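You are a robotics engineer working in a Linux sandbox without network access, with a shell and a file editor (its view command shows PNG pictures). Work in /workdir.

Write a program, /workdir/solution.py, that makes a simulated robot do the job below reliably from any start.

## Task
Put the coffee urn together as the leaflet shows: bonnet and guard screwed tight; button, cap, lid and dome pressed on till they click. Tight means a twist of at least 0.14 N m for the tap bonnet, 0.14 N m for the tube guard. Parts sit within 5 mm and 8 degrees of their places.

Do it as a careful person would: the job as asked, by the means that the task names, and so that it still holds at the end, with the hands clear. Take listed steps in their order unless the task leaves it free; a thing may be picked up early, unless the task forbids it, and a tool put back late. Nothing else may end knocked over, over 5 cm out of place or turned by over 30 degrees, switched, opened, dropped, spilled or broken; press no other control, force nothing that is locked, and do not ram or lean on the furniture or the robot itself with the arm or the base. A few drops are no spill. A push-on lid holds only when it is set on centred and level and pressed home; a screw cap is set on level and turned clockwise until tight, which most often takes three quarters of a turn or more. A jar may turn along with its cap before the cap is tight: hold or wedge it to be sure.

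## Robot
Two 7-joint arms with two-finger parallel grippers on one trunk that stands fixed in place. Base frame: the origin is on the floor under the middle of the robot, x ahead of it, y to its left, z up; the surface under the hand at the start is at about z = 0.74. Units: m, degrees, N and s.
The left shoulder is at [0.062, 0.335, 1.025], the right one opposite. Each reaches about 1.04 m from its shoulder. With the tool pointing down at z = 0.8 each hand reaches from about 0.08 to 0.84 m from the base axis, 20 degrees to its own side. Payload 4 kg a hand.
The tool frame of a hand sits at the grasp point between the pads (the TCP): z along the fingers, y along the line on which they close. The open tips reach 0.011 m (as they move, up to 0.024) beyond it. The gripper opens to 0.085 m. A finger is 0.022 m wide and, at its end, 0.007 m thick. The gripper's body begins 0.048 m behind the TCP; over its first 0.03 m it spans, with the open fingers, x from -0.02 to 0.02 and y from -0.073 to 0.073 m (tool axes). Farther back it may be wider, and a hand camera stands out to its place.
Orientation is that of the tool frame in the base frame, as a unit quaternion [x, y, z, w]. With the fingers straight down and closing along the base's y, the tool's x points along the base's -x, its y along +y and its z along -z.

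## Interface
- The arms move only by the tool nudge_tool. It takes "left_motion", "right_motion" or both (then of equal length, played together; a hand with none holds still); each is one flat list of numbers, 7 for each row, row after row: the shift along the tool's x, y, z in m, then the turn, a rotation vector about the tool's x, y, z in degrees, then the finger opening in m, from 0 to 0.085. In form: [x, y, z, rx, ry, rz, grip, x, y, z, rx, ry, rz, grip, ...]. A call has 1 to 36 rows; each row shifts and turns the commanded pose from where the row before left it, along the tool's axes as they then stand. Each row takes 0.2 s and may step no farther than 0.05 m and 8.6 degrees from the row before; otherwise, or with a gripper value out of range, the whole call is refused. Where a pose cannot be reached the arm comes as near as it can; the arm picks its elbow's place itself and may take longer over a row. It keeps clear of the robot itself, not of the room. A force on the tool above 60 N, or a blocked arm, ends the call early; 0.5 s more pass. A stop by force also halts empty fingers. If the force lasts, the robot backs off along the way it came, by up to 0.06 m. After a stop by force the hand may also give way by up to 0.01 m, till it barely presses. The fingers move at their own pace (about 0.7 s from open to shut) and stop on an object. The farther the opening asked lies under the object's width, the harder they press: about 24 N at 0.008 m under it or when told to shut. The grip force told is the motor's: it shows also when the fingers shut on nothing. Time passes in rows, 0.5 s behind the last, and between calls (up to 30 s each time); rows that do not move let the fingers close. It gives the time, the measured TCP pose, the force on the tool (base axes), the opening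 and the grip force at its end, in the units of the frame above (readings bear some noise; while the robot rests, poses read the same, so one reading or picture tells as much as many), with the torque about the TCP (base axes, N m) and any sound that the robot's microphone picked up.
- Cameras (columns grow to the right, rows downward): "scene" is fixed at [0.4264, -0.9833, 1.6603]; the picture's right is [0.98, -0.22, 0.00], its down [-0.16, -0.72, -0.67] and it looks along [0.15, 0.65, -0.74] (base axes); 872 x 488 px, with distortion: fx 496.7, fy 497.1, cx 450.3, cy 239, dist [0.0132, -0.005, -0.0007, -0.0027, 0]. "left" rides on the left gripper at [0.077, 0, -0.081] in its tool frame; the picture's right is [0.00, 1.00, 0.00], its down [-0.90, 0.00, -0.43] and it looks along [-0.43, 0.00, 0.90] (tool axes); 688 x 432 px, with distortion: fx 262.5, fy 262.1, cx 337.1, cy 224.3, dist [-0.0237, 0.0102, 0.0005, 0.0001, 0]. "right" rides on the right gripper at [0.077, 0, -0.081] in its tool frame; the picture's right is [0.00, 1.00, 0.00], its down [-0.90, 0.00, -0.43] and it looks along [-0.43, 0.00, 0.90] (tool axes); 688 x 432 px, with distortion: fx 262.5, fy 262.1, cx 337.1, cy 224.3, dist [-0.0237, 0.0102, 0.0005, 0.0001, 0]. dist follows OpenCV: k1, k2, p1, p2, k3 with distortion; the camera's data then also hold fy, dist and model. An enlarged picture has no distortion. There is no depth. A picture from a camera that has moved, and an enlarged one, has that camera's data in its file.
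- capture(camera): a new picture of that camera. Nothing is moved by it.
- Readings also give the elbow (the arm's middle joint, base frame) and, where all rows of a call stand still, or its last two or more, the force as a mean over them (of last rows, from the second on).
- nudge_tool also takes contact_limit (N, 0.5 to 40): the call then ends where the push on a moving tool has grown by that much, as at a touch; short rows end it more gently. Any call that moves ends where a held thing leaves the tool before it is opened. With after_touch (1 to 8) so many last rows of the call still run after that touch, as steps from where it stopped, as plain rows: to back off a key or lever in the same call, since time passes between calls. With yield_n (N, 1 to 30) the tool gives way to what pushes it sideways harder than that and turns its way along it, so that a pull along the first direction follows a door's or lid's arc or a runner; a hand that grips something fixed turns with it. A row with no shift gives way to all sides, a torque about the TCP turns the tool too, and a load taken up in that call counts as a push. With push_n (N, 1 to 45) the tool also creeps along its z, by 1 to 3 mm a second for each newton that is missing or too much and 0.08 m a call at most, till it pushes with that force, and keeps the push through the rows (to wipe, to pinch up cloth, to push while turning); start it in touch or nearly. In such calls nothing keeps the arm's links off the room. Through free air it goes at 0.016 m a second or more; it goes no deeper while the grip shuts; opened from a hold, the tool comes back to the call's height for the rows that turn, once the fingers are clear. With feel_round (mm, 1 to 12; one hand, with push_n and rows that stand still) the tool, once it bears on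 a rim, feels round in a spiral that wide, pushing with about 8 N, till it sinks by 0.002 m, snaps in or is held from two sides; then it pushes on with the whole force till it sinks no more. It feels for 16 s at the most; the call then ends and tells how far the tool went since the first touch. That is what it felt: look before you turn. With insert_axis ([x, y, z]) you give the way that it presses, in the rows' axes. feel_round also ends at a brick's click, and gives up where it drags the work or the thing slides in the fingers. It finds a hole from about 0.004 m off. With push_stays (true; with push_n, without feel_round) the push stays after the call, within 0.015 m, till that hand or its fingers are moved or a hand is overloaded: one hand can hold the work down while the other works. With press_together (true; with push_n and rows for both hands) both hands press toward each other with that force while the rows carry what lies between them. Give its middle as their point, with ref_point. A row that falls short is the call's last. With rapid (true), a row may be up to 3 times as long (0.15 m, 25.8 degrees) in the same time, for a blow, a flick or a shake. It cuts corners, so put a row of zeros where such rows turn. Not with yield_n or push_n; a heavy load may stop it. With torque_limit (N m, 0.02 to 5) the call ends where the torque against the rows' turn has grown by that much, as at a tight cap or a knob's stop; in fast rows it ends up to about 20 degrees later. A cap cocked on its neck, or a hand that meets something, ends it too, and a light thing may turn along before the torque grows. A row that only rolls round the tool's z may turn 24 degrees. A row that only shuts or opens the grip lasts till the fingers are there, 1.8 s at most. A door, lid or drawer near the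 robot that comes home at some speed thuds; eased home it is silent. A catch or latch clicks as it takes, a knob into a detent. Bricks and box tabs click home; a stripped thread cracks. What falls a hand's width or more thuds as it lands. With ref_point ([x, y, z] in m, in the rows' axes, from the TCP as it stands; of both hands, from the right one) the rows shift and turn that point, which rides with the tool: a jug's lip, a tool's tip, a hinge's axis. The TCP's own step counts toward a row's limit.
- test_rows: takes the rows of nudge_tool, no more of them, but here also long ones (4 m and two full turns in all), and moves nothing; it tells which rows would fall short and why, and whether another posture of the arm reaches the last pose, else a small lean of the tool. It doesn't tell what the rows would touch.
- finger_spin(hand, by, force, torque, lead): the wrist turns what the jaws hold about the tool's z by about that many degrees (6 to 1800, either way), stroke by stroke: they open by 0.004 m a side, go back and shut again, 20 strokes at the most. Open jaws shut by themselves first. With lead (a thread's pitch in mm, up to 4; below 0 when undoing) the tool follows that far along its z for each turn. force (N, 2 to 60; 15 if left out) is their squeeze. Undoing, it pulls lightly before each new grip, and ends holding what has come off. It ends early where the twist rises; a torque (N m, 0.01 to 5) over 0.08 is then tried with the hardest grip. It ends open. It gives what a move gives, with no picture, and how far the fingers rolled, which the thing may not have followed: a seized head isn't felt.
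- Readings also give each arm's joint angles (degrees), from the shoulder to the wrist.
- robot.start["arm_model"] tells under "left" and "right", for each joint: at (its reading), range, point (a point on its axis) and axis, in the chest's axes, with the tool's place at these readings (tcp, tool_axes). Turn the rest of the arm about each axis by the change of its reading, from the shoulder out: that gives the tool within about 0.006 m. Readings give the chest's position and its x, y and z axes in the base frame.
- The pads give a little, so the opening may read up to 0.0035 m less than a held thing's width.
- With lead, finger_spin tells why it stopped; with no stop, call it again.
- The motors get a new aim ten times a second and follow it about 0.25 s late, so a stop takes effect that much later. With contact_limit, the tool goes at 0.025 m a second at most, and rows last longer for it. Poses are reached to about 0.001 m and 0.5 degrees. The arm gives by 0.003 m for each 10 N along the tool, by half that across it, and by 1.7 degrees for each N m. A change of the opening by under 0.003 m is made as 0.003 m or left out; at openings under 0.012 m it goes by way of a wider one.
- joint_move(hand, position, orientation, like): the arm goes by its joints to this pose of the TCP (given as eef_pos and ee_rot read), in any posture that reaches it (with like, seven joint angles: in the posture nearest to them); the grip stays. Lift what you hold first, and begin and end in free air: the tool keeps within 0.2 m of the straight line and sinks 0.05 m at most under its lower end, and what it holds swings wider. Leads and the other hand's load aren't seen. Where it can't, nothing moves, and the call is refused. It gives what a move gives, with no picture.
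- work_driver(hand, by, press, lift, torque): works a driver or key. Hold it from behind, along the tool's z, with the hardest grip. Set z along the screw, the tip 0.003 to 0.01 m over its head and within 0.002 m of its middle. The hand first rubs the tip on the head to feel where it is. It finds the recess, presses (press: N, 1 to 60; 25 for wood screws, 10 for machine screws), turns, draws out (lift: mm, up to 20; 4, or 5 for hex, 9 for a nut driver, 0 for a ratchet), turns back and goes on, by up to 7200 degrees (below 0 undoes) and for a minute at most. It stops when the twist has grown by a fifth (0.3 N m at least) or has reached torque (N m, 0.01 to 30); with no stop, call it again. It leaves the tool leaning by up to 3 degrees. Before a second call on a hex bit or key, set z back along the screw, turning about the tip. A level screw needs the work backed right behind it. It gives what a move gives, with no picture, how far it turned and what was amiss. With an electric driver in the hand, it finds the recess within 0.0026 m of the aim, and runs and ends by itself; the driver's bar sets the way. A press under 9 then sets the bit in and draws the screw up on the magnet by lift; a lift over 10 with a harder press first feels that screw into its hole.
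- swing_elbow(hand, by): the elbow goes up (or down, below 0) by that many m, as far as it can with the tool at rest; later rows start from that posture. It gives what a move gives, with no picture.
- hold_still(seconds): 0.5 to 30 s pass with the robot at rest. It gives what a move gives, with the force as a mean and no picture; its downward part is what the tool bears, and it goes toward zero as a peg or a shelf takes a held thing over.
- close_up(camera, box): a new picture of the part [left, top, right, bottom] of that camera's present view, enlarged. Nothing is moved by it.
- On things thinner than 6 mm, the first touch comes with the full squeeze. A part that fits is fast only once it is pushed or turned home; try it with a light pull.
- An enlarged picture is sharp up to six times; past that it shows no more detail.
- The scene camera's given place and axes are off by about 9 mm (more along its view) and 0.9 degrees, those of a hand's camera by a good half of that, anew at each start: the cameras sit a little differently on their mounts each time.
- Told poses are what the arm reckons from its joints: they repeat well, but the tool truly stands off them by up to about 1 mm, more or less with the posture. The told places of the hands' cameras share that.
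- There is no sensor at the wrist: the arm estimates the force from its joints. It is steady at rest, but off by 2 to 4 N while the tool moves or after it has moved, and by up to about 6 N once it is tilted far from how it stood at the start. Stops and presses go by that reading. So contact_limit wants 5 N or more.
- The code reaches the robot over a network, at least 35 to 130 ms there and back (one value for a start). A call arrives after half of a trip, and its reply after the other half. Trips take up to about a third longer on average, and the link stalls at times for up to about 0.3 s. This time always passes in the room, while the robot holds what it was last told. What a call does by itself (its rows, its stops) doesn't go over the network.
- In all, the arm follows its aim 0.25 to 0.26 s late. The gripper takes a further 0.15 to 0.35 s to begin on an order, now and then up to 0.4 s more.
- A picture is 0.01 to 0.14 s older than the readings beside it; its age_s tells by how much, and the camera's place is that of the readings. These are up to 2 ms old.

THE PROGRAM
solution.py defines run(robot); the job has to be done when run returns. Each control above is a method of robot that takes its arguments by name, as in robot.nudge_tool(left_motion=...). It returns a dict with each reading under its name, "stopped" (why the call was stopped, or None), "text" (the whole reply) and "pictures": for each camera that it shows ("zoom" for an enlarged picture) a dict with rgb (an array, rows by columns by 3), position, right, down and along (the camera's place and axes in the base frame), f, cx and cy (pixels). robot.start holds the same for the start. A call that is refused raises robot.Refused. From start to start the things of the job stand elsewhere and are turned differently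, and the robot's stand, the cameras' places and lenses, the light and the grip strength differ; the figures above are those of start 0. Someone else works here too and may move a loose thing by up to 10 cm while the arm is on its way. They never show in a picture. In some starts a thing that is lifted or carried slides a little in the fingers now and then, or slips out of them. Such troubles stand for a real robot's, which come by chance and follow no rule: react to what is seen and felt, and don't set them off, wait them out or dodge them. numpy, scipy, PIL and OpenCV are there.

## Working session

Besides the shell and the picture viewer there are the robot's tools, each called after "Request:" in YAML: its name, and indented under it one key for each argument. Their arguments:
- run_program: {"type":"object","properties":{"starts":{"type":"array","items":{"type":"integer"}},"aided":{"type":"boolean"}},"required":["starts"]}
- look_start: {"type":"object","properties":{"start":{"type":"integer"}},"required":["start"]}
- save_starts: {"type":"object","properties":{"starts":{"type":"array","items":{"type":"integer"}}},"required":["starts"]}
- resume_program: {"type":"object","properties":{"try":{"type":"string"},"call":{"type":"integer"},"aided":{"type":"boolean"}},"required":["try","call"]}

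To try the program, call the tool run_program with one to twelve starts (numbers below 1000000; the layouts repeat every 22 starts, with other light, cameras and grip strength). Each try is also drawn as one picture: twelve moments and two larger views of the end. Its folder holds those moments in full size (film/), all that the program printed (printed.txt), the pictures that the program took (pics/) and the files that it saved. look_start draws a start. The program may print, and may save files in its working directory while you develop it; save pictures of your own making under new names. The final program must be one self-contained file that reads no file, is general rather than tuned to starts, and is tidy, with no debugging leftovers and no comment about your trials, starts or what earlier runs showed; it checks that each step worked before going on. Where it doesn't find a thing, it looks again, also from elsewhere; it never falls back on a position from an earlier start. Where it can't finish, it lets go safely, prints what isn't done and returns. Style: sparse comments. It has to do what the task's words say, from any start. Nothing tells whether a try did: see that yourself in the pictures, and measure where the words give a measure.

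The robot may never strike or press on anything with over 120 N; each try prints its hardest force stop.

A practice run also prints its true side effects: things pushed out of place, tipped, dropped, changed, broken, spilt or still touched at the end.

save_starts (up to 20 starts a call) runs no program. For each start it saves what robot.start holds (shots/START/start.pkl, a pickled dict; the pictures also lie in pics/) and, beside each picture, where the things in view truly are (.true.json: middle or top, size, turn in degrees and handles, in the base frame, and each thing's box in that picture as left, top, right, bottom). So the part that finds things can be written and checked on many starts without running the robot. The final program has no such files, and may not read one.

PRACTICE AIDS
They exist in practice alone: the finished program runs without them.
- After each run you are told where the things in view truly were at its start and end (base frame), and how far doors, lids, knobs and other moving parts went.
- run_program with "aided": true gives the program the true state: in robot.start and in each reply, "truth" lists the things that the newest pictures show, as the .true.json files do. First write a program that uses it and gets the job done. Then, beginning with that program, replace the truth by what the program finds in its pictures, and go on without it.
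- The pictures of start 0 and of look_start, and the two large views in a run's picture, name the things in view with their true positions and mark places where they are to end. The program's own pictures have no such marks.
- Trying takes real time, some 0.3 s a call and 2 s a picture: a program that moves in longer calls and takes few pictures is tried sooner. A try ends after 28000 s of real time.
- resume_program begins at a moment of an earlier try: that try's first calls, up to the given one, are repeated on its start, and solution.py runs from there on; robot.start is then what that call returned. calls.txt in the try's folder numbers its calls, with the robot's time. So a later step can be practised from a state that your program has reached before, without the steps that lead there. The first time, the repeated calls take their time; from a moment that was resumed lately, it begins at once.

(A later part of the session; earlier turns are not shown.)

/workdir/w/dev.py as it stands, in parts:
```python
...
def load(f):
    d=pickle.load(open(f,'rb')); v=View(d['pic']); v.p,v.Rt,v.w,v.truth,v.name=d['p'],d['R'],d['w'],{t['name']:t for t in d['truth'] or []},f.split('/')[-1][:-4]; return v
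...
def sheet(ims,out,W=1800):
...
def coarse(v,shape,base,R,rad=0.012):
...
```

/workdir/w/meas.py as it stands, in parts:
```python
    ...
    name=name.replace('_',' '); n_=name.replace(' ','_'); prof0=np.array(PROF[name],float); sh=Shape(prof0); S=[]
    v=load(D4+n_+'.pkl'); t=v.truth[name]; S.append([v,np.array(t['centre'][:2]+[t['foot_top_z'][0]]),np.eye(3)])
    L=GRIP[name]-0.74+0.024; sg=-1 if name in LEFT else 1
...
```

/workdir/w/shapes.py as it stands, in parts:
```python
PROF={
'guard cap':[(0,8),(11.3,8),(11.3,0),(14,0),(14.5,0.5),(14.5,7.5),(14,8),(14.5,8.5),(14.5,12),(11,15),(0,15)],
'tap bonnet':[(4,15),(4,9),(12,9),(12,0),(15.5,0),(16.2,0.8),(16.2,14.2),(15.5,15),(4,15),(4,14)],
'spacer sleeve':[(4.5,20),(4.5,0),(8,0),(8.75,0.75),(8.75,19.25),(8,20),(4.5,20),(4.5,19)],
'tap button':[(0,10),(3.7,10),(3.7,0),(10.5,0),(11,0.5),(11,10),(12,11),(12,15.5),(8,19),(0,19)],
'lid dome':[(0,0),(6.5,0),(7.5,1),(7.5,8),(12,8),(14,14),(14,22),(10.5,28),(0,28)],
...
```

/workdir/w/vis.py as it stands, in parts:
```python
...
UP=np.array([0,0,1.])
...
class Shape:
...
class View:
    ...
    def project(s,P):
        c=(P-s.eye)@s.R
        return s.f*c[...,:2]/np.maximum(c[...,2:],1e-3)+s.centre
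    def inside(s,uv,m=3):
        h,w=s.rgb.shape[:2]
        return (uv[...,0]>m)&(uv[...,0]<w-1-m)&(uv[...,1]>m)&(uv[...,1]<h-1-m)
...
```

Request:
run_program:
  starts: [0,1,5,9,13,17,19,14]
  aided: true

```text
start 0: the program ran to its end; ended at 32 s after 20 calls; force stops 0; side effects: none; picture: runs/011_start0/film.png
truly, at the start (base frame, m): urn body middle [0.642, -0.22, 0.842], turned 96.0 degrees; tap plunger middle [0.48, 0.033, 0.765], turned -32.0 degrees; sight tube middle [0.741, -0.58, 0.787], turned -103.0 degrees; pump stem middle [0.544, -0.442, 0.804], turned 113.0 degrees; spacer sleeve middle [0.525, -0.592, 0.75], turned 69.0 degrees; coffee basket middle [0.711, 0.007, 0.76], turned -75.0 degrees; spreader plate middle [0.751, 0.188, 0.749], turned 33.0 degrees; tap bonnet middle [0.659, -0.413, 0.747], turned -20.0 degrees; tap button middle [0.518, -0.501, 0.749], turned 1.0 degrees; tube guard middle [0.429, -0.183, 0.752], turned 114.0 degrees; guard cap middle [0.425, -0.385, 0.747], turned 116.0 degrees; urn lid middle [0.51, 0.166, 0.76], turned 10.0 degrees; lid dome middle [0.531, -0.017, 0.754], turned 85.0 degrees; tube holder middle [0.741, -0.58, 0.751], turned -103.0 degrees
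truly, at the end (base frame, m): urn body middle [0.642, -0.22, 0.842], turned 96.0 degrees; tap plunger middle [0.48, 0.033, 0.765], turned -32.0 degrees; sight tube middle [0.741, -0.58, 0.787], turned -103.0 degrees; pump stem middle [0.544, -0.442, 0.804], turned 113.0 degrees; spacer sleeve middle [0.525, -0.592, 0.75], turned 69.0 degrees; coffee basket middle [0.711, 0.007, 0.76], turned -75.0 degrees; spreader plate middle [0.751, 0.188, 0.749], turned 33.0 degrees; tap bonnet middle [0.659, -0.413, 0.747], turned -20.0 degrees; tap button middle [0.518, -0.501, 0.749], turned 1.0 degrees; tube guard middle [0.429, -0.183, 0.752], turned 114.0 degrees; guard cap middle [0.425, -0.385, 0.747], turned 116.0 degrees; urn lid middle [0.51, 0.166, 0.76], turned 10.0 degrees; lid dome middle [0.531, -0.017, 0.754], turned 85.0 degrees
right (0.34, -0.36, 1.12, 0, 15) err [-0.5  0.2 -0.2] [0.21 0.17] [ 49.6 -23.2  34.6 108.6  17.6  76.3 -17.3] [-0.0399, -0.458, 1.413]
left (0.5, 0.08, 1.06, -90, 0) err [ 0.7  0.2 -0.5] [ 0.16 -0.16] [30.3 27.5  1.4 67.8 -0.5 84.8 60.8] [0.23, 0.2371, 1.398]
left (0.62, 0.02, 1.08, -30, 28) err [-0.5 -0.5  0.9] [-0.39  0.1 ] [ 37.2  26.   14.7  73.6 -11.4  53.4   9.3] [0.2109, 0.222, 1.402]
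left (0.66, 0.25, 1.08, -10, 28) err [-1.1 -0.1  0.9] [0.04 0.32] [ 22.2  21.3  22.6  81.6 -14.3  51.   13.4] [0.206, 0.2771, 1.4161]
left (0.5, 0.25, 1.06, 90, 0) err [-0.7 -1.2  0.5] [0.16 0.  ] [ 42.2  22.9  48.4  81.7 -17.   83.1 -84.2] [0.1901, 0.223, 1.411]
left (0.34, 0.36, 1.12, 0, 15) err [ 0.2  0.7 -0.7] [-0.02  0.29] [ 54.8 -24.8  37.  108.7  19.8  77.1 -20.6] [-0.0339, 0.4751, 1.4081]
right (0.5, -0.55, 1.06, -90, 0) err [-0.6 -1.7 -0.5] [-0.32 -0.16] [  6.6  34.2  62.7  72.2 -29.7  90.9 -39.1] [0.3, -0.3111, 1.37]
right (0.66, -0.5, 1.08, 0, 28) err [0.3 2.1 1.8] [-0.06  0.24] [  2.4  26.6  37.1  76.5 -33.6  59.1  40. ] [0.252, -0.329, 1.399]
right (0.66, -0.2, 1.08, 15, 28) err [-1.4 -0.7  0.2] [0.05 0.13] [ 32.8  23.6  33.4  80.2 -22.3  53.1  19.5] [0.208, -0.2419, 1.4091]
right (0.5, -0.28, 1.06, 90, 0) err [-0.1  0.2  0.4] [0.16 0.16] [19.6 18.6 19.  82.  -6.2 80.4 89.7] [0.1902, -0.2899, 1.423]

start 1: the program ran to its end; ended at 31 s after 20 calls; force stops 0; side effects: none; picture: runs/011_start1/film.png
truly, at the start (base frame, m): urn body middle [0.686, -0.174, 0.842], turned -83.0 degrees; tap plunger middle [0.754, -0.346, 0.765], turned 158.0 degrees; sight tube middle [0.604, -0.343, 0.787], turned -104.0 degrees; pump stem middle [0.501, -0.365, 0.804], turned 14.0 degrees; spacer sleeve middle [0.707, -0.366, 0.75], turned 68.0 degrees; coffee basket middle [0.674, 0.106, 0.76], turned -102.0 degrees; spreader plate middle [0.923, 0.215, 0.749], turned 113.0 degrees; tap bonnet middle [0.624, -0.457, 0.747], turned 44.0 degrees; tap button middle [0.476, -0.187, 0.749], turned -148.0 degrees; tube guard middle [0.522, 0.04, 0.752], turned 176.0 degrees; guard cap middle [0.683, -0.432, 0.747], turned 123.0 degrees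; urn lid middle [0.613, 0.353, 0.76], turned -44.0 degrees; lid dome middle [0.653, -0.017, 0.754], turned 62.0 degrees; tube holder middle [0.604, -0.343, 0.751], turned -104.0 degrees
truly, at the end (base frame, m): urn body middle [0.686, -0.174, 0.842], turned -83.0 degrees; tap plunger middle [0.754, -0.346, 0.765], turned 158.0 degrees; sight tube middle [0.604, -0.343, 0.787], turned -104.0 degrees; pump stem middle [0.501, -0.365, 0.804], turned 14.0 degrees; spacer sleeve middle [0.707, -0.366, 0.75], turned 68.0 degrees; coffee basket middle [0.674, 0.106, 0.76], turned -102.0 degrees; spreader plate middle [0.923, 0.215, 0.749], turned 113.0 degrees; tap bonnet middle [0.624, -0.457, 0.747], turned 44.0 degrees; tap button middle [0.476, -0.187, 0.749], turned -148.0 degrees; tube guard middle [0.522, 0.04, 0.752], turned 176.0 degrees; guard cap middle [0.683, -0.432, 0.747], turned 123.0 degrees; urn lid middle [0.613, 0.353, 0.76], turned -44.0 degrees; lid dome middle [0.653, -0.017, 0.754], turned 62.0 degrees; tube holder middle [0.604, -0.343, 0.751], turned -104.0 degrees
right (0.34, -0.36, 1.12, 0, 15) err [-0.2  0.2 -0.3] [-0.1   0.29] [-64.1 -20.4 -33.5 106.9 -19.4  77.5  33.1] [-0.0111, -0.198, 1.4182]
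left (0.5, 0.08, 1.06, -90, 0) err [ 0.1  0.2 -0.6] [ 0.16 -0.16] [ 19.9  28.7 -16.9  67.3   8.1  85.4  54.4] [0.25, 0.267, 1.395]
left (0.62, 0.02, 1.08, -30, 28) err [-0.4 -0.7  0.6] [-0.2   0.37] [26.1 25.9 -3.7 73.5  1.  52.3  0.7] [0.227, 0.254, 1.4029]
left (0.66, 0.25, 1.08, -10, 28) err [0.  0.5 1.6] [-0.1  -0.03] [ 8.3 21.1  2.4 80.3 -3.1 50.7  5.2] [0.211, 0.313, 1.4169]
left (0.5, 0.25, 1.06, 90, 0) err [ 0.  -1.  -0.1] [0.16 0.08] [ 27.4  19.6  24.8  81.3  -8.1  80.8 -92.7] [0.1899, 0.2689, 1.42]
left (0.34, 0.36, 1.12, 0, 15) err [-0.4  0.4 -0.7] [-0.16  0.29] [ 31.1 -19.3  25.9 108.6   9.7  73.7  -6.8] [-0.0542, 0.4059, 1.4229]
right (0.5, -0.55, 1.06, -90, 0) err [0. 0. 0.] [0.32 0.16] [-50.7  31.7 -44.3  69.7  21.7  87.1 -80. ] [0.1921, -0.5028, 1.385]
right (0.66, -0.5, 1.08, 0, 28) err [ 0.8 -0.8  0.8] [-0.53  0.13] [-54.4  39.  -67.2  73.8  40.2  61.1  -9.5] [0.2039, -0.547, 1.3551]
right (0.66, -0.2, 1.08, 15, 28) err [-1.9 -0.8  0.5] [-0.   -0.12] [-24.2  35.5 -65.   77.5  44.1  61.  -26.8] [0.2751, -0.4359, 1.3711]
right (0.5, -0.28, 1.06, 90, 0) err [ 0.2 -0.8  0. ] [0.16 0.4 ] [-36.4  42.8 -86.8  80.2  42.9  94.5  45.5] [0.28, -0.506, 1.338]

start 5: the program ran to its end; ended at 33 s after 20 calls; force stops 0; side effects: none; picture: runs/011_start5/film.png
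truly, at the start (base frame, m): urn body middle [0.62, -0.09, 0.842], turned 94.0 degrees; tap plunger middle [0.542, -0.329, 0.765], turned 26.0 degrees; sight tube middle [0.542, -0.409, 0.787], turned -93.0 degrees; pump stem middle [0.406, -0.103, 0.804], turned -109.0 degrees; spacer sleeve middle [0.684, -0.4, 0.75], turned 133.0 degrees; coffee basket middle [0.63, 0.135, 0.76], turned -122.0 degrees; spreader plate middle [0.666, 0.332, 0.749], turned 14.0 degrees; tap bonnet middle [0.475, -0.258, 0.747], turned 10.0 degrees; tap button middle [0.681, -0.477, 0.749], turned 141.0 degrees; tube guard middle [0.646, -0.344, 0.752], turned -95.0 degrees; guard cap middle [0.416, -0.196, 0.747], turned -68.0 degrees; urn lid middle [0.414, 0.317, 0.76], turned 141.0 degrees; lid dome middle [0.435, 0.057, 0.754], turned -10.0 degrees; tube holder middle [0.542, -0.409, 0.751], turned -93.0 degrees
truly, at the end (base frame, m): urn body middle [0.62, -0.09, 0.842], turned 94.0 degrees; tap plunger middle [0.542, -0.329, 0.765], turned 26.0 degrees; sight tube middle [0.542, -0.409, 0.787], turned -93.0 degrees; pump stem middle [0.406, -0.103, 0.804], turned -109.0 degrees; spacer sleeve middle [0.684, -0.4, 0.75], turned 133.0 degrees; coffee basket middle [0.63, 0.135, 0.76], turned -122.0 degrees; spreader plate middle [0.666, 0.332, 0.749], turned 14.0 degrees; tap bonnet middle [0.475, -0.258, 0.747], turned 10.0 degrees; tap button middle [0.681, -0.477, 0.749], turned 141.0 degrees; tube guard middle [0.646, -0.344, 0.752], turned -95.0 degrees; guard cap middle [0.416, -0.196, 0.747], turned -68.0 degrees; urn lid middle [0.414, 0.317, 0.76], turned 141.0 degrees; lid dome middle [0.435, 0.057, 0.754], turned -10.0 degrees; tube holder middle [0.542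, -0.409, 0.751], turned -93.0 degrees
right (0.34, -0.36, 1.12, 0, 15) err [0.3 0.3 0.3] [0.1  0.17] [-81.8 -25.5 -40.3 106.6 -26.6  82.2  43.9] [0.0269, -0.1481, 1.403]
left (0.5, 0.08, 1.06, -90, 0) err [-0.3 -0.3 -0.4] [-0.16 -0.08] [ 18.6  28.9 -19.5  67.3   9.3  85.4  53.5] [0.2529, 0.2712, 1.394]
left (0.62, 0.02, 1.08, -30, 28) err [0.5 1.1 2. ] [0.19 0.55] [24.8 25.8 -5.8 73.5  2.8 52.2 -0.9] [0.2281, 0.258, 1.404]
left (0.66, 0.25, 1.08, -10, 28) err [-0.2  0.  -0.3] [ 0.1  -0.02] [ 6.8 21.2  0.1 80.6 -1.9 50.3  4.1] [0.2119, 0.3168, 1.4172]
left (0.5, 0.25, 1.06, 90, 0) err [ 0.6 -0.2  1.3] [0.16 0.16] [ 25.8  19.6  22.6  80.8  -7.3  81.3 -93.4] [0.192, 0.2731, 1.4199]
left (0.34, 0.36, 1.12, 0, 15) err [-0.1  1.4 -0.2] [-0.36  0.17] [ 28.1 -18.6  24.2 108.3   8.8  73.6  -5. ] [-0.054, 0.397, 1.4239]
right (0.5, -0.55, 1.06, -90, 0) err [-1.1 -0.3 -1.1] [ 0.   -0.16] [-172.2  -44.7  -96.8   69.6  -44.8  100.2  -26.9] [0.356, -0.2769, 1.3191]
right (0.66, -0.5, 1.08, 0, 28) err [0.5 0.  2.1] [-0.06  0.24] [-169.2  -35.  -117.3   73.9  -52.4   69.9   52. ] [0.299, -0.269, 1.3661]
right (0.66, -0.2, 1.08, 15, 28) err [-0.3  0.9  0.9] [-0.18  0.25] [-135.3  -32.9 -116.7   77.6  -45.1   63.    35.3] [0.216, -0.1548, 1.3751]
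right (0.5, -0.28, 1.06, 90, 0) err [ 0.9 -1.2 -0.3] [0.16 0.08] [-145.   -24.5 -130.7   80.1  -18.5   83.9  103.9] [0.197, -0.2139, 1.4061]

start 9: the program ran to its end; ended at 34 s after 20 calls; force stops 0; side effects: none; picture: runs/011_start9/film.png
truly, at the start (base frame, m): urn body middle [0.577, -0.069, 0.842], turned -91.0 degrees; tap plunger middle [0.562, -0.28, 0.765], turned 13.0 degrees; sight tube middle [0.712, -0.381, 0.787], turned -99.0 degrees; pump stem middle [0.541, -0.232, 0.804], turned 98.0 degrees; spacer sleeve middle [0.554, -0.362, 0.75], turned -168.0 degrees; coffee basket middle [0.718, 0.155, 0.76], turned 89.0 degrees; spreader plate middle [0.654, 0.317, 0.749], turned 38.0 degrees; tap bonnet middle [0.426, -0.297, 0.747], turned -70.0 degrees; tap button middle [0.443, -0.35, 0.749], turned 10.0 degrees; tube guard middle [0.492, -0.477, 0.752], turned -56.0 degrees; guard cap middle [0.628, -0.326, 0.747], turned 20.0 degrees; urn lid middle [0.428, 0.271, 0.76], turned 52.0 degrees; lid dome middle [0.398, 0.072, 0.754], turned -94.0 degrees; tube holder middle [0.712, -0.381, 0.751], turned -99.0 degrees
truly, at the end (base frame, m): urn body middle [0.577, -0.069, 0.842], turned -91.0 degrees; tap plunger middle [0.562, -0.28, 0.765], turned 13.0 degrees; sight tube middle [0.712, -0.381, 0.787], turned -99.0 degrees; pump stem middle [0.541, -0.232, 0.804], turned 98.0 degrees; spacer sleeve middle [0.554, -0.362, 0.75], turned -168.0 degrees; coffee basket middle [0.718, 0.155, 0.76], turned 89.0 degrees; spreader plate middle [0.654, 0.317, 0.749], turned 38.0 degrees; tap bonnet middle [0.426, -0.297, 0.747], turned -70.0 degrees; tap button middle [0.443, -0.35, 0.749], turned 10.0 degrees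; tube guard middle [0.492, -0.477, 0.752], turned -56.0 degrees; guard cap middle [0.628, -0.326, 0.747], turned 20.0 degrees; urn lid middle [0.428, 0.271, 0.76], turned 52.0 degrees; lid dome middle [0.398, 0.072, 0.754], turned -94.0 degrees; tube holder middle [0.712, -0.381, 0.751], turned -99.0 degrees
right (0.34, -0.36, 1.12, 0, 15) err [-0.4  1.1  0.6] [-0.11 -0.18] [-66.1 -20.6 -35.  106.5 -19.7  78.2  33.5] [-0.007, -0.1941, 1.4172]
left (0.5, 0.08, 1.06, -90, 0) err [-0.4 -0.2  0.4] [0. 0.] [ 23.6  28.  -10.2  67.4   4.6  85.2  56.9] [0.242, 0.2562, 1.3969]
left (0.62, 0.02, 1.08, -30, 28) err [0.2 0.8 0.1] [-0.07  0.12] [30.2 25.8  2.8 73.4 -2.7 52.7  3.3] [0.2221, 0.2422, 1.403]
left (0.66, 0.25, 1.08, -10, 28) err [-0.5 -0.6  0.7] [-0.02  0.16] [12.1 21.   8.2 80.8 -7.1 50.6  7.9] [0.21, 0.304, 1.4171]
left (0.5, 0.25, 1.06, 90, 0) err [-0.5  0.2 -1.2] [0.08 0.08] [ 32.9  20.4  33.2  81.7 -11.   81.2 -89.7] [0.1899, 0.2539, 1.4181]
left (0.34, 0.36, 1.12, 0, 15) err [0.2 0.3 0.5] [-0.21  0.4 ] [ 39.8 -20.8  30.  108.5  13.5  74.7 -11.6] [-0.0488, 0.428, 1.4191]
right (0.5, -0.55, 1.06, -90, 0) err [ 1.  -0.5  0.7] [-0.16 -0.24] [-51.8  31.9 -45.8  69.8  22.1  86.9 -80.7] [0.1888, -0.5059, 1.3842]
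right (0.66, -0.5, 1.08, 0, 28) err [-0.8  0.9 -0.6] [ 0.22 -0.1 ] [-54.7  39.5 -68.3  74.   41.1  61.7  -9.5] [0.204, -0.55, 1.3531]
right (0.66, -0.2, 1.08, 15, 28) err [-0.1 -0.5  1.1] [0.02 0.18] [-24.8  36.2 -66.2  77.3  44.8  61.1 -27.1] [0.2772, -0.4399, 1.3681]
right (0.5, -0.28, 1.06, 90, 0) err [0.5 0.4 0.6] [-0.   -0.41] [-35.3  43.1 -86.8  79.7  43.6  95.7  44.8] [0.2841, -0.503, 1.3359]

start 13: the program ran to its end; ended at 33 s after 20 calls; force stops 0; side effects: none; picture: runs/011_start13/film.png
truly, at the start (base frame, m): urn body middle [0.667, -0.174, 0.842], turned -170.0 degrees; tap plunger middle [0.403, -0.562, 0.765], turned -106.0 degrees; sight tube middle [0.605, -0.477, 0.787], turned -65.0 degrees; pump stem middle [0.698, -0.409, 0.804], turned 19.0 degrees; spacer sleeve middle [0.423, -0.234, 0.75], turned -29.0 degrees; coffee basket middle [0.746, 0.085, 0.76], turned -83.0 degrees; spreader plate middle [0.724, 0.296, 0.749], turned 112.0 degrees; tap bonnet middle [0.577, -0.357, 0.747], turned -17.0 degrees; tap button middle [0.692, -0.476, 0.749], turned -159.0 degrees; tube guard middle [0.486, -0.4, 0.752], turned 18.0 degrees; guard cap middle [0.47, -0.271, 0.747], turned 90.0 degrees; urn lid middle [0.484, 0.149, 0.76], turned -126.0 degrees; lid dome middle [0.42, -0.028, 0.754], turned -164.0 degrees; tube holder middle [0.605, -0.477, 0.751], turned -65.0 degrees
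truly, at the end (base frame, m): urn body middle [0.667, -0.174, 0.842], turned -170.0 degrees; tap plunger middle [0.403, -0.562, 0.765], turned -106.0 degrees; sight tube middle [0.605, -0.477, 0.787], turned -65.0 degrees; pump stem middle [0.698, -0.409, 0.804], turned 19.0 degrees; spacer sleeve middle [0.423, -0.234, 0.75], turned -29.0 degrees; coffee basket middle [0.746, 0.085, 0.76], turned -83.0 degrees; spreader plate middle [0.724, 0.296, 0.749], turned 112.0 degrees; tap bonnet middle [0.577, -0.357, 0.747], turned -17.0 degrees; tap button middle [0.692, -0.476, 0.749], turned -159.0 degrees; tube guard middle [0.486, -0.4, 0.752], turned 18.0 degrees; guard cap middle [0.47, -0.271, 0.747], turned 90.0 degrees; urn lid middle [0.484, 0.149, 0.76], turned -126.0 degrees; lid dome middle [0.42, -0.028, 0.754], turned -164.0 degrees; tube holder middle [0.605, -0.477, 0.751], turned -65.0 degrees
right (0.34, -0.36, 1.12, 0, 15) err [-0.2  0.3  0.3] [ 0.27 -0.05] [ 49.  -23.   34.8 108.4  16.8  76.2 -16.4] [-0.041, -0.4559, 1.4141]
left (0.5, 0.08, 1.06, -90, 0) err [0.2 0.2 0. ] [0.16 0.08] [28.5 27.4 -1.5 67.8  0.6 84.8 59.8] [0.233, 0.2419, 1.3979]
left (0.62, 0.02, 1.08, -30, 28) err [-0.5 -0.2  1.3] [-0.18  0.24] [35.9 25.8 12.4 73.5 -9.5 53.3  7.8] [0.213, 0.2261, 1.403]
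left (0.66, 0.25, 1.08, -10, 28) err [ 0.5 -0.7  0.8] [-0.16  0.12] [ 18.6  21.3  17.6  80.9 -12.   51.1  11.8] [0.2088, 0.2861, 1.4161]
left (0.5, 0.25, 1.06, 90, 0) err [-0.8 -0.5  0.8] [0.16 0.32] [ 39.6  22.   43.8  81.5 -14.9  82.6 -86.1] [0.1889, 0.232, 1.4129]
left (0.34, 0.36, 1.12, 0, 15) err [-0.4  0.5 -0.5] [-0.08  0.29] [ 51.3 -23.7  35.3 108.8  18.4  76.5 -18.5] [-0.039, 0.464, 1.4118]
right (0.5, -0.55, 1.06, -90, 0) err [-0.4 -2.1  0. ] [-0.32  0.16] [  6.6  33.6  61.9  72.5 -28.9  90.  -39.6] [0.297, -0.3109, 1.372]
right (0.66, -0.5, 1.08, 0, 28) err [-0.5  0.5  1.5] [0.08 0.38] [  1.5  26.4  36.   76.6 -33.3  59.   40.1] [0.2509, -0.332, 1.4]
right (0.66, -0.2, 1.08, 15, 28) err [ 0.3 -0.7 -0.2] [-0.29 -0.11] [ 32.1  24.   32.6  79.5 -21.8  53.6  18.6] [0.2111, -0.243, 1.4079]
right (0.5, -0.28, 1.06, 90, 0) err [ 0.6  0.4 -0.7] [0.32 0.16] [18.7 18.7 17.7 82.  -5.8 80.3 89.4] [0.191, -0.2919, 1.4231]

start 17: the program ran to its end; ended at 31 s after 20 calls; force stops 0; side effects: none; picture: runs/011_start17/film.png
truly, at the start (base frame, m): urn body middle [0.737, -0.173, 0.842], turned 84.0 degrees; tap plunger middle [0.579, -0.635, 0.765], turned 145.0 degrees; sight tube middle [0.566, -0.436, 0.787], turned -106.0 degrees; pump stem middle [0.695, -0.349, 0.804], turned 84.0 degrees; spacer sleeve middle [0.537, -0.269, 0.75], turned 138.0 degrees; coffee basket middle [0.493, -0.033, 0.76], turned 0.0 degrees; spreader plate middle [0.737, 0.109, 0.749], turned 101.0 degrees; tap bonnet middle [0.497, -0.331, 0.747], turned -57.0 degrees; tap button middle [0.73, -0.53, 0.749], turned -113.0 degrees; tube guard middle [0.56, -0.54, 0.752], turned -122.0 degrees; guard cap middle [0.49, -0.483, 0.747], turned -113.0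 degrees; urn lid middle [0.503, 0.195, 0.76], turned -26.0 degrees; lid dome middle [0.541, -0.203, 0.754], turned 11.0 degrees; tube holder middle [0.566, -0.436, 0.751], turned -106.0 degrees
truly, at the end (base frame, m): urn body middle [0.737, -0.173, 0.842], turned 84.0 degrees; tap plunger middle [0.579, -0.635, 0.765], turned 145.0 degrees; sight tube middle [0.566, -0.436, 0.787], turned -106.0 degrees; pump stem middle [0.695, -0.349, 0.804], turned 84.0 degrees; spacer sleeve middle [0.537, -0.269, 0.75], turned 138.0 degrees; coffee basket middle [0.493, -0.033, 0.76], turned 0.0 degrees; spreader plate middle [0.737, 0.109, 0.749], turned 101.0 degrees; tap bonnet middle [0.497, -0.331, 0.747], turned -57.0 degrees; tap button middle [0.73, -0.53, 0.749], turned -113.0 degrees; tube guard middle [0.56, -0.54, 0.752], turned -122.0 degrees; guard cap middle [0.49, -0.483, 0.747], turned -113.0 degrees; urn lid middle [0.503, 0.195, 0.76], turned -26.0 degrees; lid dome middle [0.541, -0.203, 0.754], turned 11.0 degrees; tube holder middle [0.566, -0.436, 0.751], turned -106.0 degrees
right (0.34, -0.36, 1.12, 0, 15) err [-0.5 -0.9  0.4] [-0.1  -0.18] [ 35.8 -19.7  28.4 108.1  11.5  74.7  -9.3] [-0.049, -0.4162, 1.4222]
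left (0.5, 0.08, 1.06, -90, 0) err [-0.2  0.1 -0.5] [ 0.16 -0.  ] [29.  27.4 -0.7 67.9  0.3 84.8 60.1] [0.232, 0.2411, 1.398]
left (0.62, 0.02, 1.08, -30, 28) err [ 0.1 -0.5  1.3] [-0.19  0.01] [36.5 26.1 13.2 73.1 -9.5 53.7  7.9] [0.213, 0.2241, 1.4021]
left (0.66, 0.25, 1.08, -10, 28) err [-0.1  0.7 -1.2] [-0.24 -0.1 ] [ 18.4  21.5  18.   81.  -12.9  51.2  12.7] [0.2101, 0.286, 1.4161]
left (0.5, 0.25, 1.06, 90, 0) err [-0.1 -1.6 -0.5] [ 0.49 -0.08] [ 41.4  22.2  46.6  82.4 -16.2  81.9 -85.3] [0.1869, 0.2278, 1.413]
left (0.34, 0.36, 1.12, 0, 15) err [1.1 1.1 0.9] [-0.18  0.17] [ 51.9 -23.5  35.8 108.3  18.6  76.9 -18.4] [-0.0359, 0.4629, 1.412]
right (0.5, -0.55, 1.06, -90, 0) err [ 1.2  0.3 -0.4] [0.16 0.  ] [  2.4  30.4  51.3  72.5 -23.3  87.4 -44.1] [0.2771, -0.329, 1.3851]
right (0.66, -0.5, 1.08, 0, 28) err [0.6 0.5 0.7] [-0.06 -0.12] [ -4.7  25.5  25.5  75.6 -26.6  57.5  35.4] [0.243, -0.351, 1.403]
right (0.66, -0.2, 1.08, 15, 28) err [ 0.  -0.4  1. ] [-0.2   0.01] [ 25.7  22.8  22.1  79.3 -15.1  52.2  13.9] [0.2108, -0.2639, 1.412]
right (0.5, -0.28, 1.06, 90, 0) err [-0.5  0.  -1.1] [0.32 0.16] [10.2 18.2  5.6 82.1 -2.  79.6 85.9] [0.1912, -0.312, 1.424]

start 19: the program ran to its end; ended at 32 s after 20 calls; force stops 0; side effects: none; picture: runs/011_start19/film.png
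truly, at the start (base frame, m): urn body middle [0.613, -0.151, 0.842], turned 84.0 degrees; tap plunger middle [0.833, -0.207, 0.765], turned 72.0 degrees; sight tube middle [0.669, -0.523, 0.787], turned -100.0 degrees; pump stem middle [0.648, -0.612, 0.804], turned 111.0 degrees; spacer sleeve middle [0.583, -0.342, 0.75], turned -13.0 degrees; coffee basket middle [0.762, 0.061, 0.76], turned -94.0 degrees; spreader plate middle [0.749, 0.264, 0.749], turned -34.0 degrees; tap bonnet middle [0.665, -0.392, 0.747], turned -90.0 degrees; tap button middle [0.508, -0.298, 0.749], turned 134.0 degrees; tube guard middle [0.78, -0.436, 0.752], turned 128.0 degrees; guard cap middle [0.5, -0.546, 0.747], turned 124.0 degrees; urn lid middle [0.544, 0.159, 0.76], turned -83.0 degrees; lid dome middle [0.521, -0.368, 0.754], turned -113.0 degrees; tube holder middle [0.669, -0.523, 0.751], turned -100.0 degrees
truly, at the end (base frame, m): urn body middle [0.613, -0.151, 0.842], turned 84.0 degrees; tap plunger middle [0.833, -0.207, 0.765], turned 72.0 degrees; sight tube middle [0.669, -0.523, 0.787], turned -100.0 degrees; pump stem middle [0.648, -0.612, 0.804], turned 111.0 degrees; spacer sleeve middle [0.583, -0.342, 0.75], turned -13.0 degrees; coffee basket middle [0.762, 0.061, 0.76], turned -94.0 degrees; spreader plate middle [0.749, 0.264, 0.749], turned -34.0 degrees; tap bonnet middle [0.665, -0.392, 0.747], turned -90.0 degrees; tap button middle [0.508, -0.298, 0.749], turned 134.0 degrees; tube guard middle [0.78, -0.436, 0.752], turned 128.0 degrees; guard cap middle [0.5, -0.546, 0.747], turned 124.0 degrees; urn lid middle [0.544, 0.159, 0.76], turned -83.0 degrees; lid dome middle [0.521, -0.368, 0.754], turned -113.0 degrees; tube holder middle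 [0.669, -0.523, 0.751], turned -100.0 degrees
right (0.34, -0.36, 1.12, 0, 15) err [-0.2 -0.2  0.8] [0.34 0.06] [ 17.9 -17.1  17.7 107.9   5.4  73.5  -0.9] [-0.054, -0.3731, 1.428]
left (0.5, 0.08, 1.06, -90, 0) err [ 0.6 -0.2  0.1] [ 0.16 -0.08] [28.3 27.6 -2.  67.6  0.9 85.  59.7] [0.234, 0.2429, 1.398]
left (0.62, 0.02, 1.08, -30, 28) err [-0.7  0.1 -0.5] [-0.08  0.14] [35.7 25.8 12.1 73.8 -9.3 53.   7.7] [0.2131, 0.2268, 1.403]
left (0.66, 0.25, 1.08, -10, 28) err [ 0.3 -0.6  1.7] [-0.16  0.23] [ 18.4  21.3  17.4  80.8 -11.9  51.1  11.7] [0.208, 0.287, 1.4158]
left (0.5, 0.25, 1.06, 90, 0) err [0.1 0.  0.3] [0.   0.16] [ 39.2  21.8  43.2  81.7 -14.8  82.2 -86. ] [0.1891, 0.2339, 1.4141]
left (0.34, 0.36, 1.12, 0, 15) err [-0.3 -0.1  1. ] [0.14 0.29] [ 49.7 -23.2  34.5 108.5  17.7  76.4 -17.8] [-0.0402, 0.4578, 1.4129]
right (0.5, -0.55, 1.06, -90, 0) err [-0.8 -0.7 -1.7] [-0.49 -0.16] [ -5.4  27.6  36.6  72.3 -16.1  85.4 -50.3] [0.2571, -0.3551, 1.3959]
right (0.66, -0.5, 1.08, 0, 28) err [0.4 0.4 0.9] [0.22 0.02] [-14.4  24.6   9.9  75.3 -17.8  55.3  29.6] [0.2292, -0.379, 1.4071]
right (0.66, -0.2, 1.08, 15, 28) err [-0.4  0.4  0.3] [-0.14 -0.02] [15.  22.3  5.4 78.9 -5.  51.1  6.6] [0.216, -0.294, 1.4142]
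right (0.5, -0.28, 1.06, 90, 0) err [-0.1 -1.1 -0.6] [0.32 0.32] [-0.2 18.8 -8.8 81.5  2.5 79.9 81.8] [0.1951, -0.3361, 1.423]

start 14: the program ran to its end; ended at 31 s after 20 calls; force stops 0; side effects: none; picture: runs/011_start14/film.png
truly, at the start (base frame, m): urn body middle [0.589, -0.233, 0.842], turned 178.0 degrees; tap plunger middle [0.602, -0.416, 0.765], turned -31.0 degrees; sight tube middle [0.51, -0.411, 0.787], turned -78.0 degrees; pump stem middle [0.37, -0.376, 0.804], turned -133.0 degrees; spacer sleeve middle [0.618, -0.53, 0.75], turned -44.0 degrees; coffee basket middle [0.795, -0.042, 0.76], turned 98.0 degrees; spreader plate middle [0.831, 0.195, 0.749], turned -57.0 degrees; tap bonnet middle [0.677, -0.408, 0.747], turned -74.0 degrees; tap button middle [0.383, -0.232, 0.749], turned -16.0 degrees; tube guard middle [0.596, -0.604, 0.752], turned 91.0 degrees; guard cap middle [0.507, -0.551, 0.747], turned -113.0 degrees; urn lid middle [0.492, 0.179, 0.76], turned -105.0 degrees; lid dome middle [0.482, 0.015, 0.754], turned 110.0 degrees; tube holder middle [0.51, -0.411, 0.751], turned -78.0 degrees
truly, at the end (base frame, m): urn body middle [0.589, -0.233, 0.842], turned 178.0 degrees; tap plunger middle [0.602, -0.416, 0.765], turned -31.0 degrees; sight tube middle [0.51, -0.411, 0.787], turned -78.0 degrees; pump stem middle [0.37, -0.376, 0.804], turned -133.0 degrees; spacer sleeve middle [0.618, -0.53, 0.75], turned -44.0 degrees; coffee basket middle [0.795, -0.042, 0.76], turned 98.0 degrees; spreader plate middle [0.831, 0.195, 0.749], turned -57.0 degrees; tap bonnet middle [0.677, -0.408, 0.747], turned -74.0 degrees; tap button middle [0.383, -0.232, 0.749], turned -16.0 degrees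; tube guard middle [0.596, -0.604, 0.752], turned 91.0 degrees; guard cap middle [0.507, -0.551, 0.747], turned -113.0 degrees; urn lid middle [0.492, 0.179, 0.76], turned -105.0 degrees; lid dome middle [0.482, 0.015, 0.754], turned 110.0 degrees; tube holder middle [0.51, -0.411, 0.751], turned -78.0 degrees
right (0.34, -0.36, 1.12, 0, 15) err [ 0.2 -0.5  0.1] [ 0.   -0.18] [ 68.8 -29.5  41.3 108.3  26.4  81.6 -30.2] [-0.0071, -0.5221, 1.393]
left (0.5, 0.08, 1.06, -90, 0) err [-0.3  0.5  0. ] [0.16 0.16] [ 41.8  27.6  21.7  68.9 -10.1  85.1  68.2] [0.2109, 0.2031, 1.397]
left (0.62, 0.02, 1.08, -30, 28) err [ 0.1 -0.7  0.1] [-0.    0.05] [ 48.8  27.9  34.1  73.9 -23.3  55.7  17. ] [0.197, 0.184, 1.395]
left (0.66, 0.25, 1.08, -10, 28) err [0.7 0.2 0.6] [-0.07 -0.16] [ 33.9  24.2  41.9  81.2 -26.1  54.4  22.2] [0.211, 0.237, 1.4068]
left (0.5, 0.25, 1.06, 90, 0) err [-0.2 -0.7 -0.3] [ 0.   -0.24] [ 53.   29.9  71.2  82.5 -28.4  87.3 -73. ] [0.1971, 0.1639, 1.387]
   NOTE the left upper arm leant on something, up to 8 N
left (0.34, 0.36, 1.12, 0, 15) err [-0.3  0.5 -0.2] [-0.1   0.29] [ 76.8 -33.6  41.6 108.9  31.1  84.9 -37.3] [0.014, 0.5549, 1.3769]
   NOTE the left upper arm leant on something, up to 7 N
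right (0.5, -0.55, 1.06, -90, 0) err [0.8 1.4 0.1] [ 0.08 -0.08] [121.  -33.  124.7  72.5  26.6  87.6 -82.5] [0.1889, -0.5152, 1.3808]
right (0.66, -0.5, 1.08, 0, 28) err [-0.2 -0.2  1.1] [0.08 0.24] [119.  -42.5 101.5  77.1  47.8  64.3 -12.9] [0.2071, -0.5691, 1.3391]
right (0.66, -0.2, 1.08, 15, 28) err [-0.3 -0.5 -0.7] [-0.51 -0.16] [149.6 -38.3 105.4  80.3  50.7  63.8 -30.4] [0.2879, -0.4479, 1.3591]
right (0.5, -0.28, 1.06, 90, 0) err [ 1.3 -1.8  0.2] [0.49 0.24] [139.6 -47.3  83.9  83.1  47.6  98.8  41.8] [0.2989, -0.519, 1.3151]
```

```bash
cd /workdir; ls runs; ls -l --time-style=full-iso runs/01[1-8]*/survey.pkl | cut -c30-
```

```text
002_start0
003_start0
004_start4
005_start4
006_start4
007_start4
008_start4
009_start4
010_start4
011_start0
011_start1
011_start13
011_start14
011_start17
011_start19
011_start5
011_start9
8725 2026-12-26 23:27:31.871661586 +0000 runs/011_start0/survey.pkl
9011 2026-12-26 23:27:34.299661647 +0000 runs/011_start1/survey.pkl
9150 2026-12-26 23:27:19.559661274 +0000 runs/011_start13/survey.pkl
0147 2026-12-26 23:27:34.859661661 +0000 runs/011_start14/survey.pkl
9869 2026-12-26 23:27:32.143661593 +0000 runs/011_start17/survey.pkl
8868 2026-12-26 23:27:18.279661242 +0000 runs/011_start19/survey.pkl
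0008 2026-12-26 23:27:18.375661244 +0000 runs/011_start5/survey.pkl
9150 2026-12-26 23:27:19.411661271 +0000 runs/011_start9/survey.pkl
```

```bash
cd /workdir; cat > w/sv.py <<'E'
import sys; sys.path.insert(0,'/workdir/w')
from dev import *
D=pickle.load(open(sys.argv[1],'rb'))
sheet([cv2.cvtColor(d['pic']['rgb'],4)[:340] for d in D],'/workdir/w/m1.png',2100)
E
python3 w/sv.py runs/011_start17/survey.pkl
```

```text
(no output)
```

View /workdir/w/m1.png

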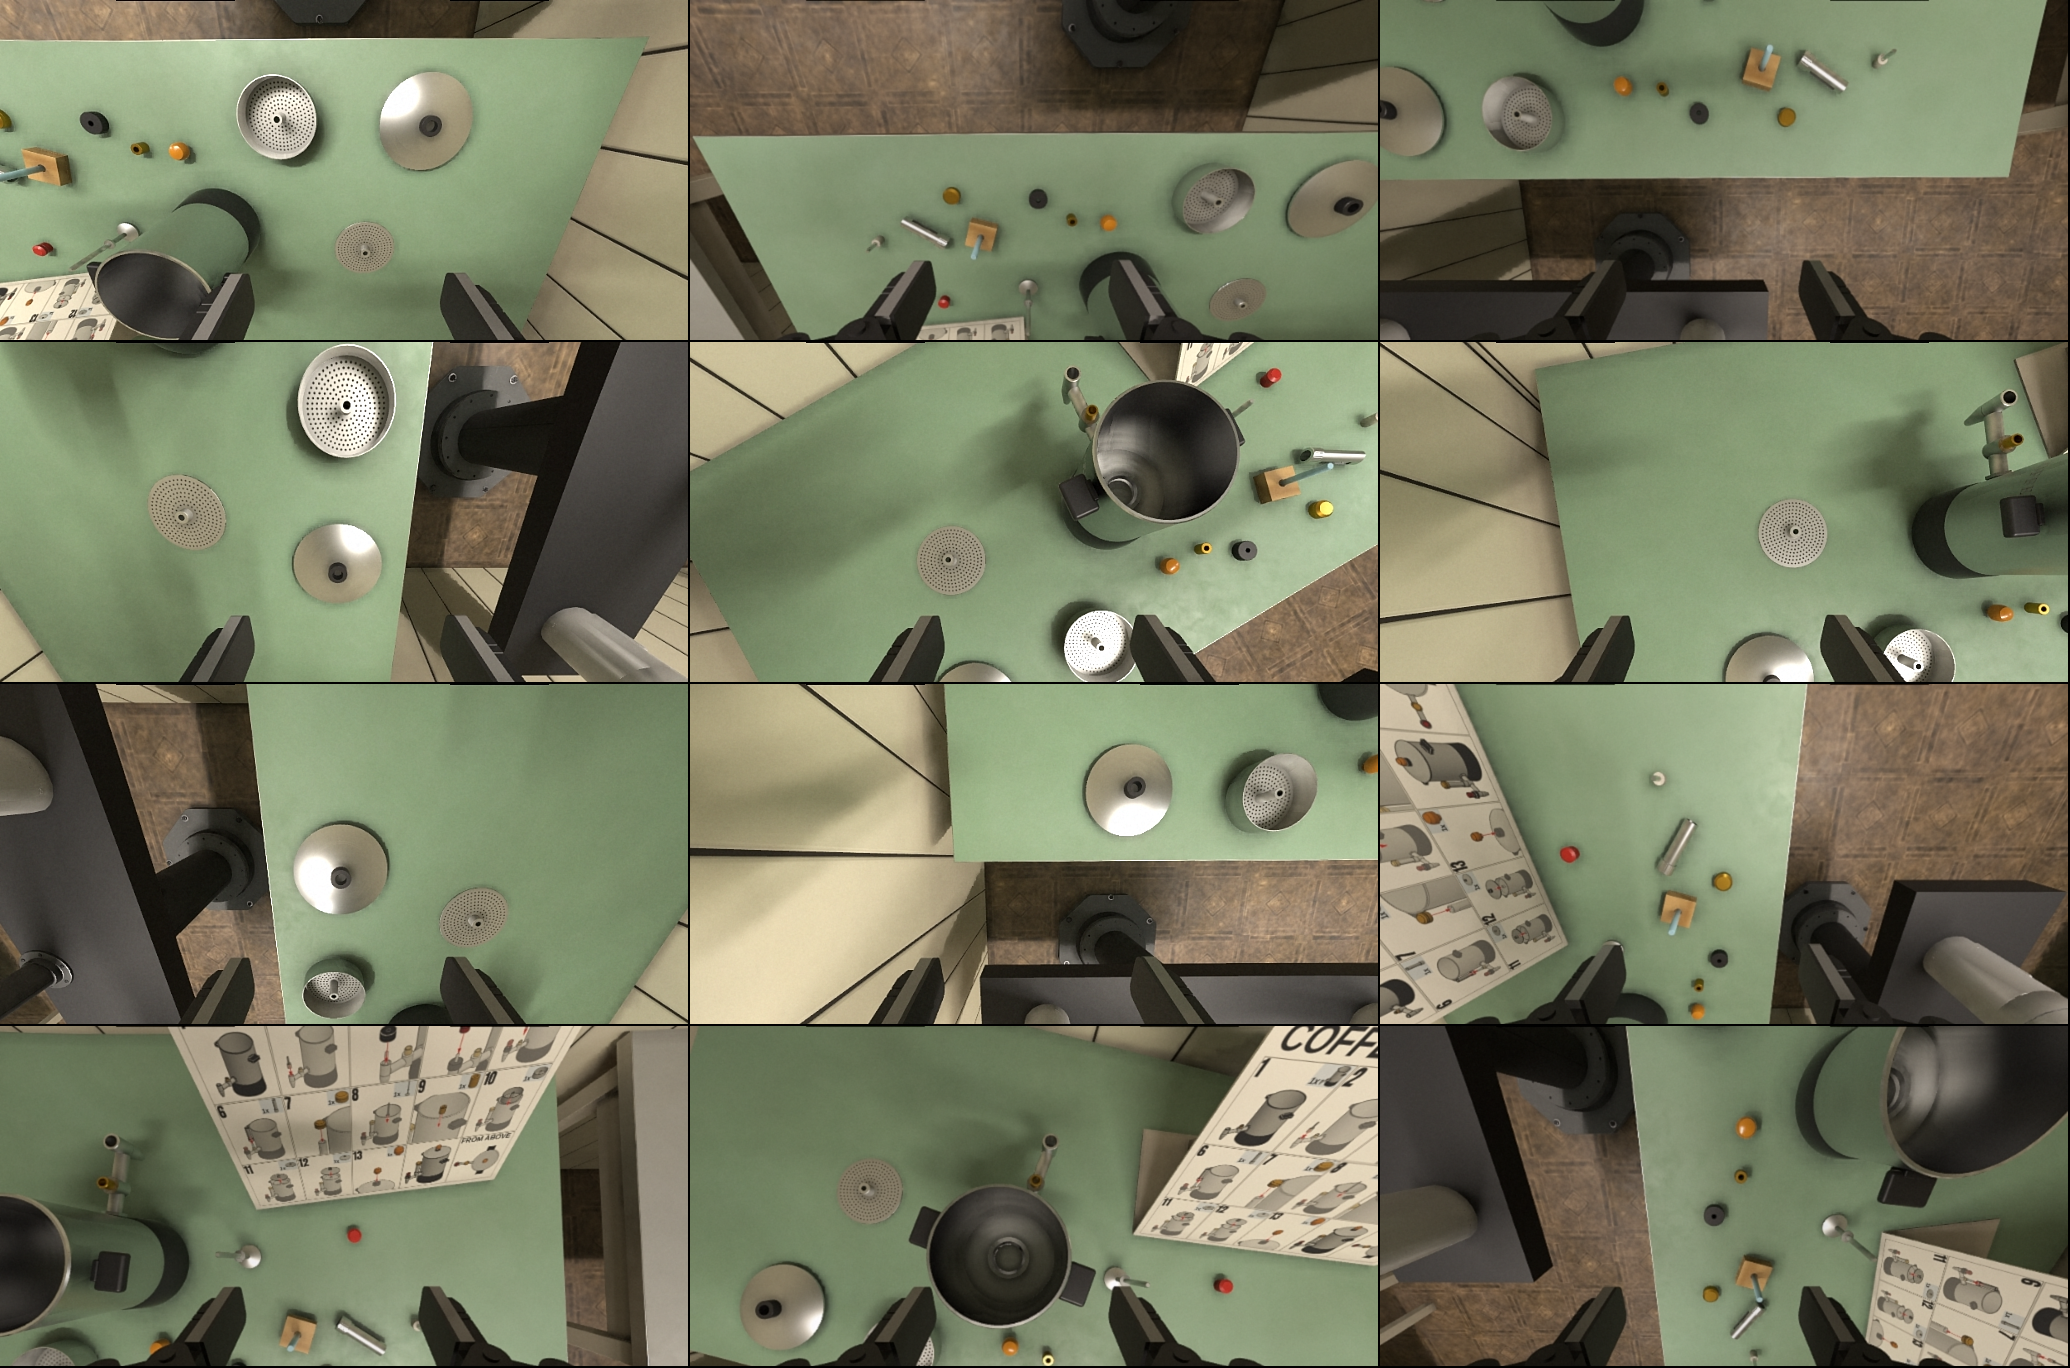

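```bash
cd /workdir; cat > w/col.py <<'E'
import sys,glob; sys.path.insert(0,'/workdir/w')
from dev import *
from shapes import PROF
PROF['tube holder']=[(0,0),(25,0),(25,22),(0,22)]
SH={n:Shape(p) for n,p in PROF.items()}
S={}
for f in sorted(glob.glob('runs/011_*/survey.pkl')):
    D=pickle.load(open(f,'rb')); T={}
    for d in D: T.update({t['name']:t for t in d['truth']})
    for d in D:
        v=View(d['pic']); L=np.log(cv2.GaussianBlur(v.rgb.astype(np.float32),(0,0),0.7)+4)
        F=np.dstack([L[...,0]-L[...,1],L[...,2]-L[...,1],L[...,1]])
        g=(F[...,0]<-0.08)&(F[...,1]<-0.1); g[270:]=0; ref=np.median(F[g],0); F-=ref
        S.setdefault('ref',[]).append(ref[None])
        def add(n,P):
            uv=v.project(P); k=v.inside(uv)&(uv[:,1]<265)
            if k.any(): S.setdefault(n,[]).append(cv2.remap(F,uv[k][None].astype(np.float32),None,0)[0])
        u=T['urn body']; a=np.radians(u['yaw']-90); uc=np.array(u['centre'][:2])-0.053*np.array([np.cos(a),np.sin(a)])
        def hid(p):
            s=np.linspace(0,1,20)[:,None]; q=p+s*(v.eye-p)*(0.945-p[2])/(v.eye-p)[2]; return np.linalg.norm(q[:,:2]-uc,axis=1).min()<0.11
        shs=[]
        for n,t in T.items():
            if n not in SH or n=='tube guard': continue
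            b=np.array(t['centre'][:2]+[t['foot_top_z'][0]]); c=v.project(b)
            if not v.inside(c,20) or c[1]>250 or hid(b): continue
            shs.append((n,b,coarse(v,SH[n],b,np.eye(3),0.012)[0]))
        if not shs: continue
        for n,b,sh in shs:
            if np.linalg.norm(sh-np.median([s[2] for s in shs],0))>0.004: continue
            b=b+sh; s=SH[n]; rng=np.random.default_rng(0); a=rng.uniform(0,6.28,30); e=np.c_[np.cos(a),np.sin(a),0*a]; r=rng.uniform(0,1,(30,1))
            if n=='sight tube': P=b+UP*(0.03+r*0.05)
            elif n=='pump stem': P=b+UP*0.009+e*0.013
            elif n=='tap plunger': P=b+UP*0.012+e*0.003
            elif n=='urn lid': P=b+UP*0.016+e*(0.03+r*0.03); add('knob',b+UP*0.035+e*0.009)
            elif n=='spreader plate': P=b+UP*0.003+e*(0.02+r*0.03)
            elif n=='tube holder': P=b+UP*0.022+e*(0.01+r*0.008)
            elif n=='spacer sleeve': P=b+UP*0.010+e*0.006
            else: P=b+UP*s.height*0.6+e*r*s.radius*0.6
            add(n,P)
            if s.height<0.03: add('table',b+e*(s.radius+0.016))
im=np.full((800,1800,3),255,np.uint8); C=[(0,0,255),(0,128,255),(0,180,180),(0,0,0),(255,0,0),(0,160,0),(255,0,255),(255,200,0),(128,128,128),(0,80,130),(128,0,128),(150,150,255),(80,255,80),(100,100,0)]
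for i,(n,x) in enumerate(S.items()):
    x=np.vstack(x); print('%15s %5d'%(n,len(x)),*[np.percentile(x[:,j],[3,25,50,75,97]).round(2) for j in range(3)])
    if n=='ref': continue
    cv2.putText(im,n,(5,15+15*i),0,.5,C[i%14])
    for p in x[::max(1,len(x)//400)]:
        cv2.circle(im,(int(200+p[0]*350),int(200-p[1]*280)),1,C[i%14],-1); cv2.circle(im,(int(1100+p[0]*350),int(250-p[2]*280)),1,C[i%14],-1)
cv2.imwrite('w/m1.png',im)
E
python3 w/col.py
```

```text
            ref    96 [-0.18 -0.16 -0.14 -0.13 -0.08] [-0.33 -0.27 -0.23 -0.21 -0.16] [4.73 4.9  4.99 5.09 5.31]
    tap plunger   630 [0.06 0.15 0.17 0.17 0.19] [0.02 0.08 0.09 0.11 0.14] [-0.32 -0.09  0.02  0.11  0.26]
           knob   746 [0.16 0.17 0.18 0.19 0.22] [0.1  0.14 0.16 0.18 0.21] [-1.76 -1.19 -0.98 -0.84 -0.44]
        urn lid   767 [0.12 0.16 0.18 0.19 0.2 ] [0.03 0.05 0.09 0.19 0.3 ] [-0.29 -0.17 -0.06  0.36  0.64]
       lid dome   780 [0.29 0.5  0.55 0.57 0.6 ] [-1.03 -0.91 -0.82 -0.56 -0.01] [-0.4  -0.22 -0.12 -0.01  0.33]
          table  5465 [-0.02 -0.    0.    0.01  0.17] [-0.06 -0.01  0.01  0.02  0.07] [-0.23 -0.05  0.01  0.08  0.26]
      pump stem   780 [0.06 0.14 0.16 0.17 0.18] [0.03 0.07 0.12 0.17 0.25] [-0.39 -0.18  0.01  0.35  0.6 ]
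  spacer sleeve   840 [0.15 0.28 0.34 0.39 0.56] [-1.49 -0.98 -0.72 -0.61 -0.27] [-1.84 -0.76 -0.6  -0.44  0.17]
     tap bonnet   810 [0.06 0.15 0.17 0.18 0.21] [0.06 0.12 0.15 0.17 0.23] [-2.32 -1.32 -1.17 -1.   -0.52]
     tap button   840 [0.56 1.04 1.21 1.29 1.37] [-0.04  0.03  0.06  0.1   0.17] [-1.16 -1.   -0.84 -0.68 -0.01]
      guard cap   810 [0.11 0.35 0.41 0.43 0.46] [-1.22 -1.01 -0.93 -0.8   0.29] [-0.62 -0.43 -0.28  0.07  0.63]
  coffee basket   867 [0.15 0.16 0.17 0.18 0.19] [0.07 0.12 0.14 0.16 0.2 ] [-0.73 -0.23 -0.13 -0.01  0.29]
 spreader plate   750 [0.17 0.18 0.19 0.19 0.2 ] [0.05 0.08 0.1  0.12 0.18] [-0.26 -0.13 -0.07 -0.03  0.25]
    tube holder   660 [-0.01  0.33  0.36  0.38  0.42] [-0.31 -0.25 -0.21 -0.11  0.19] [-0.35 -0.21 -0.11  0.    0.22]
     sight tube   703 [-0.08 -0.04 -0.03 -0.01  0.04] [0.1  0.17 0.2  0.22 0.24] [-0.34 -0.08  0.05  0.15  0.34]
```

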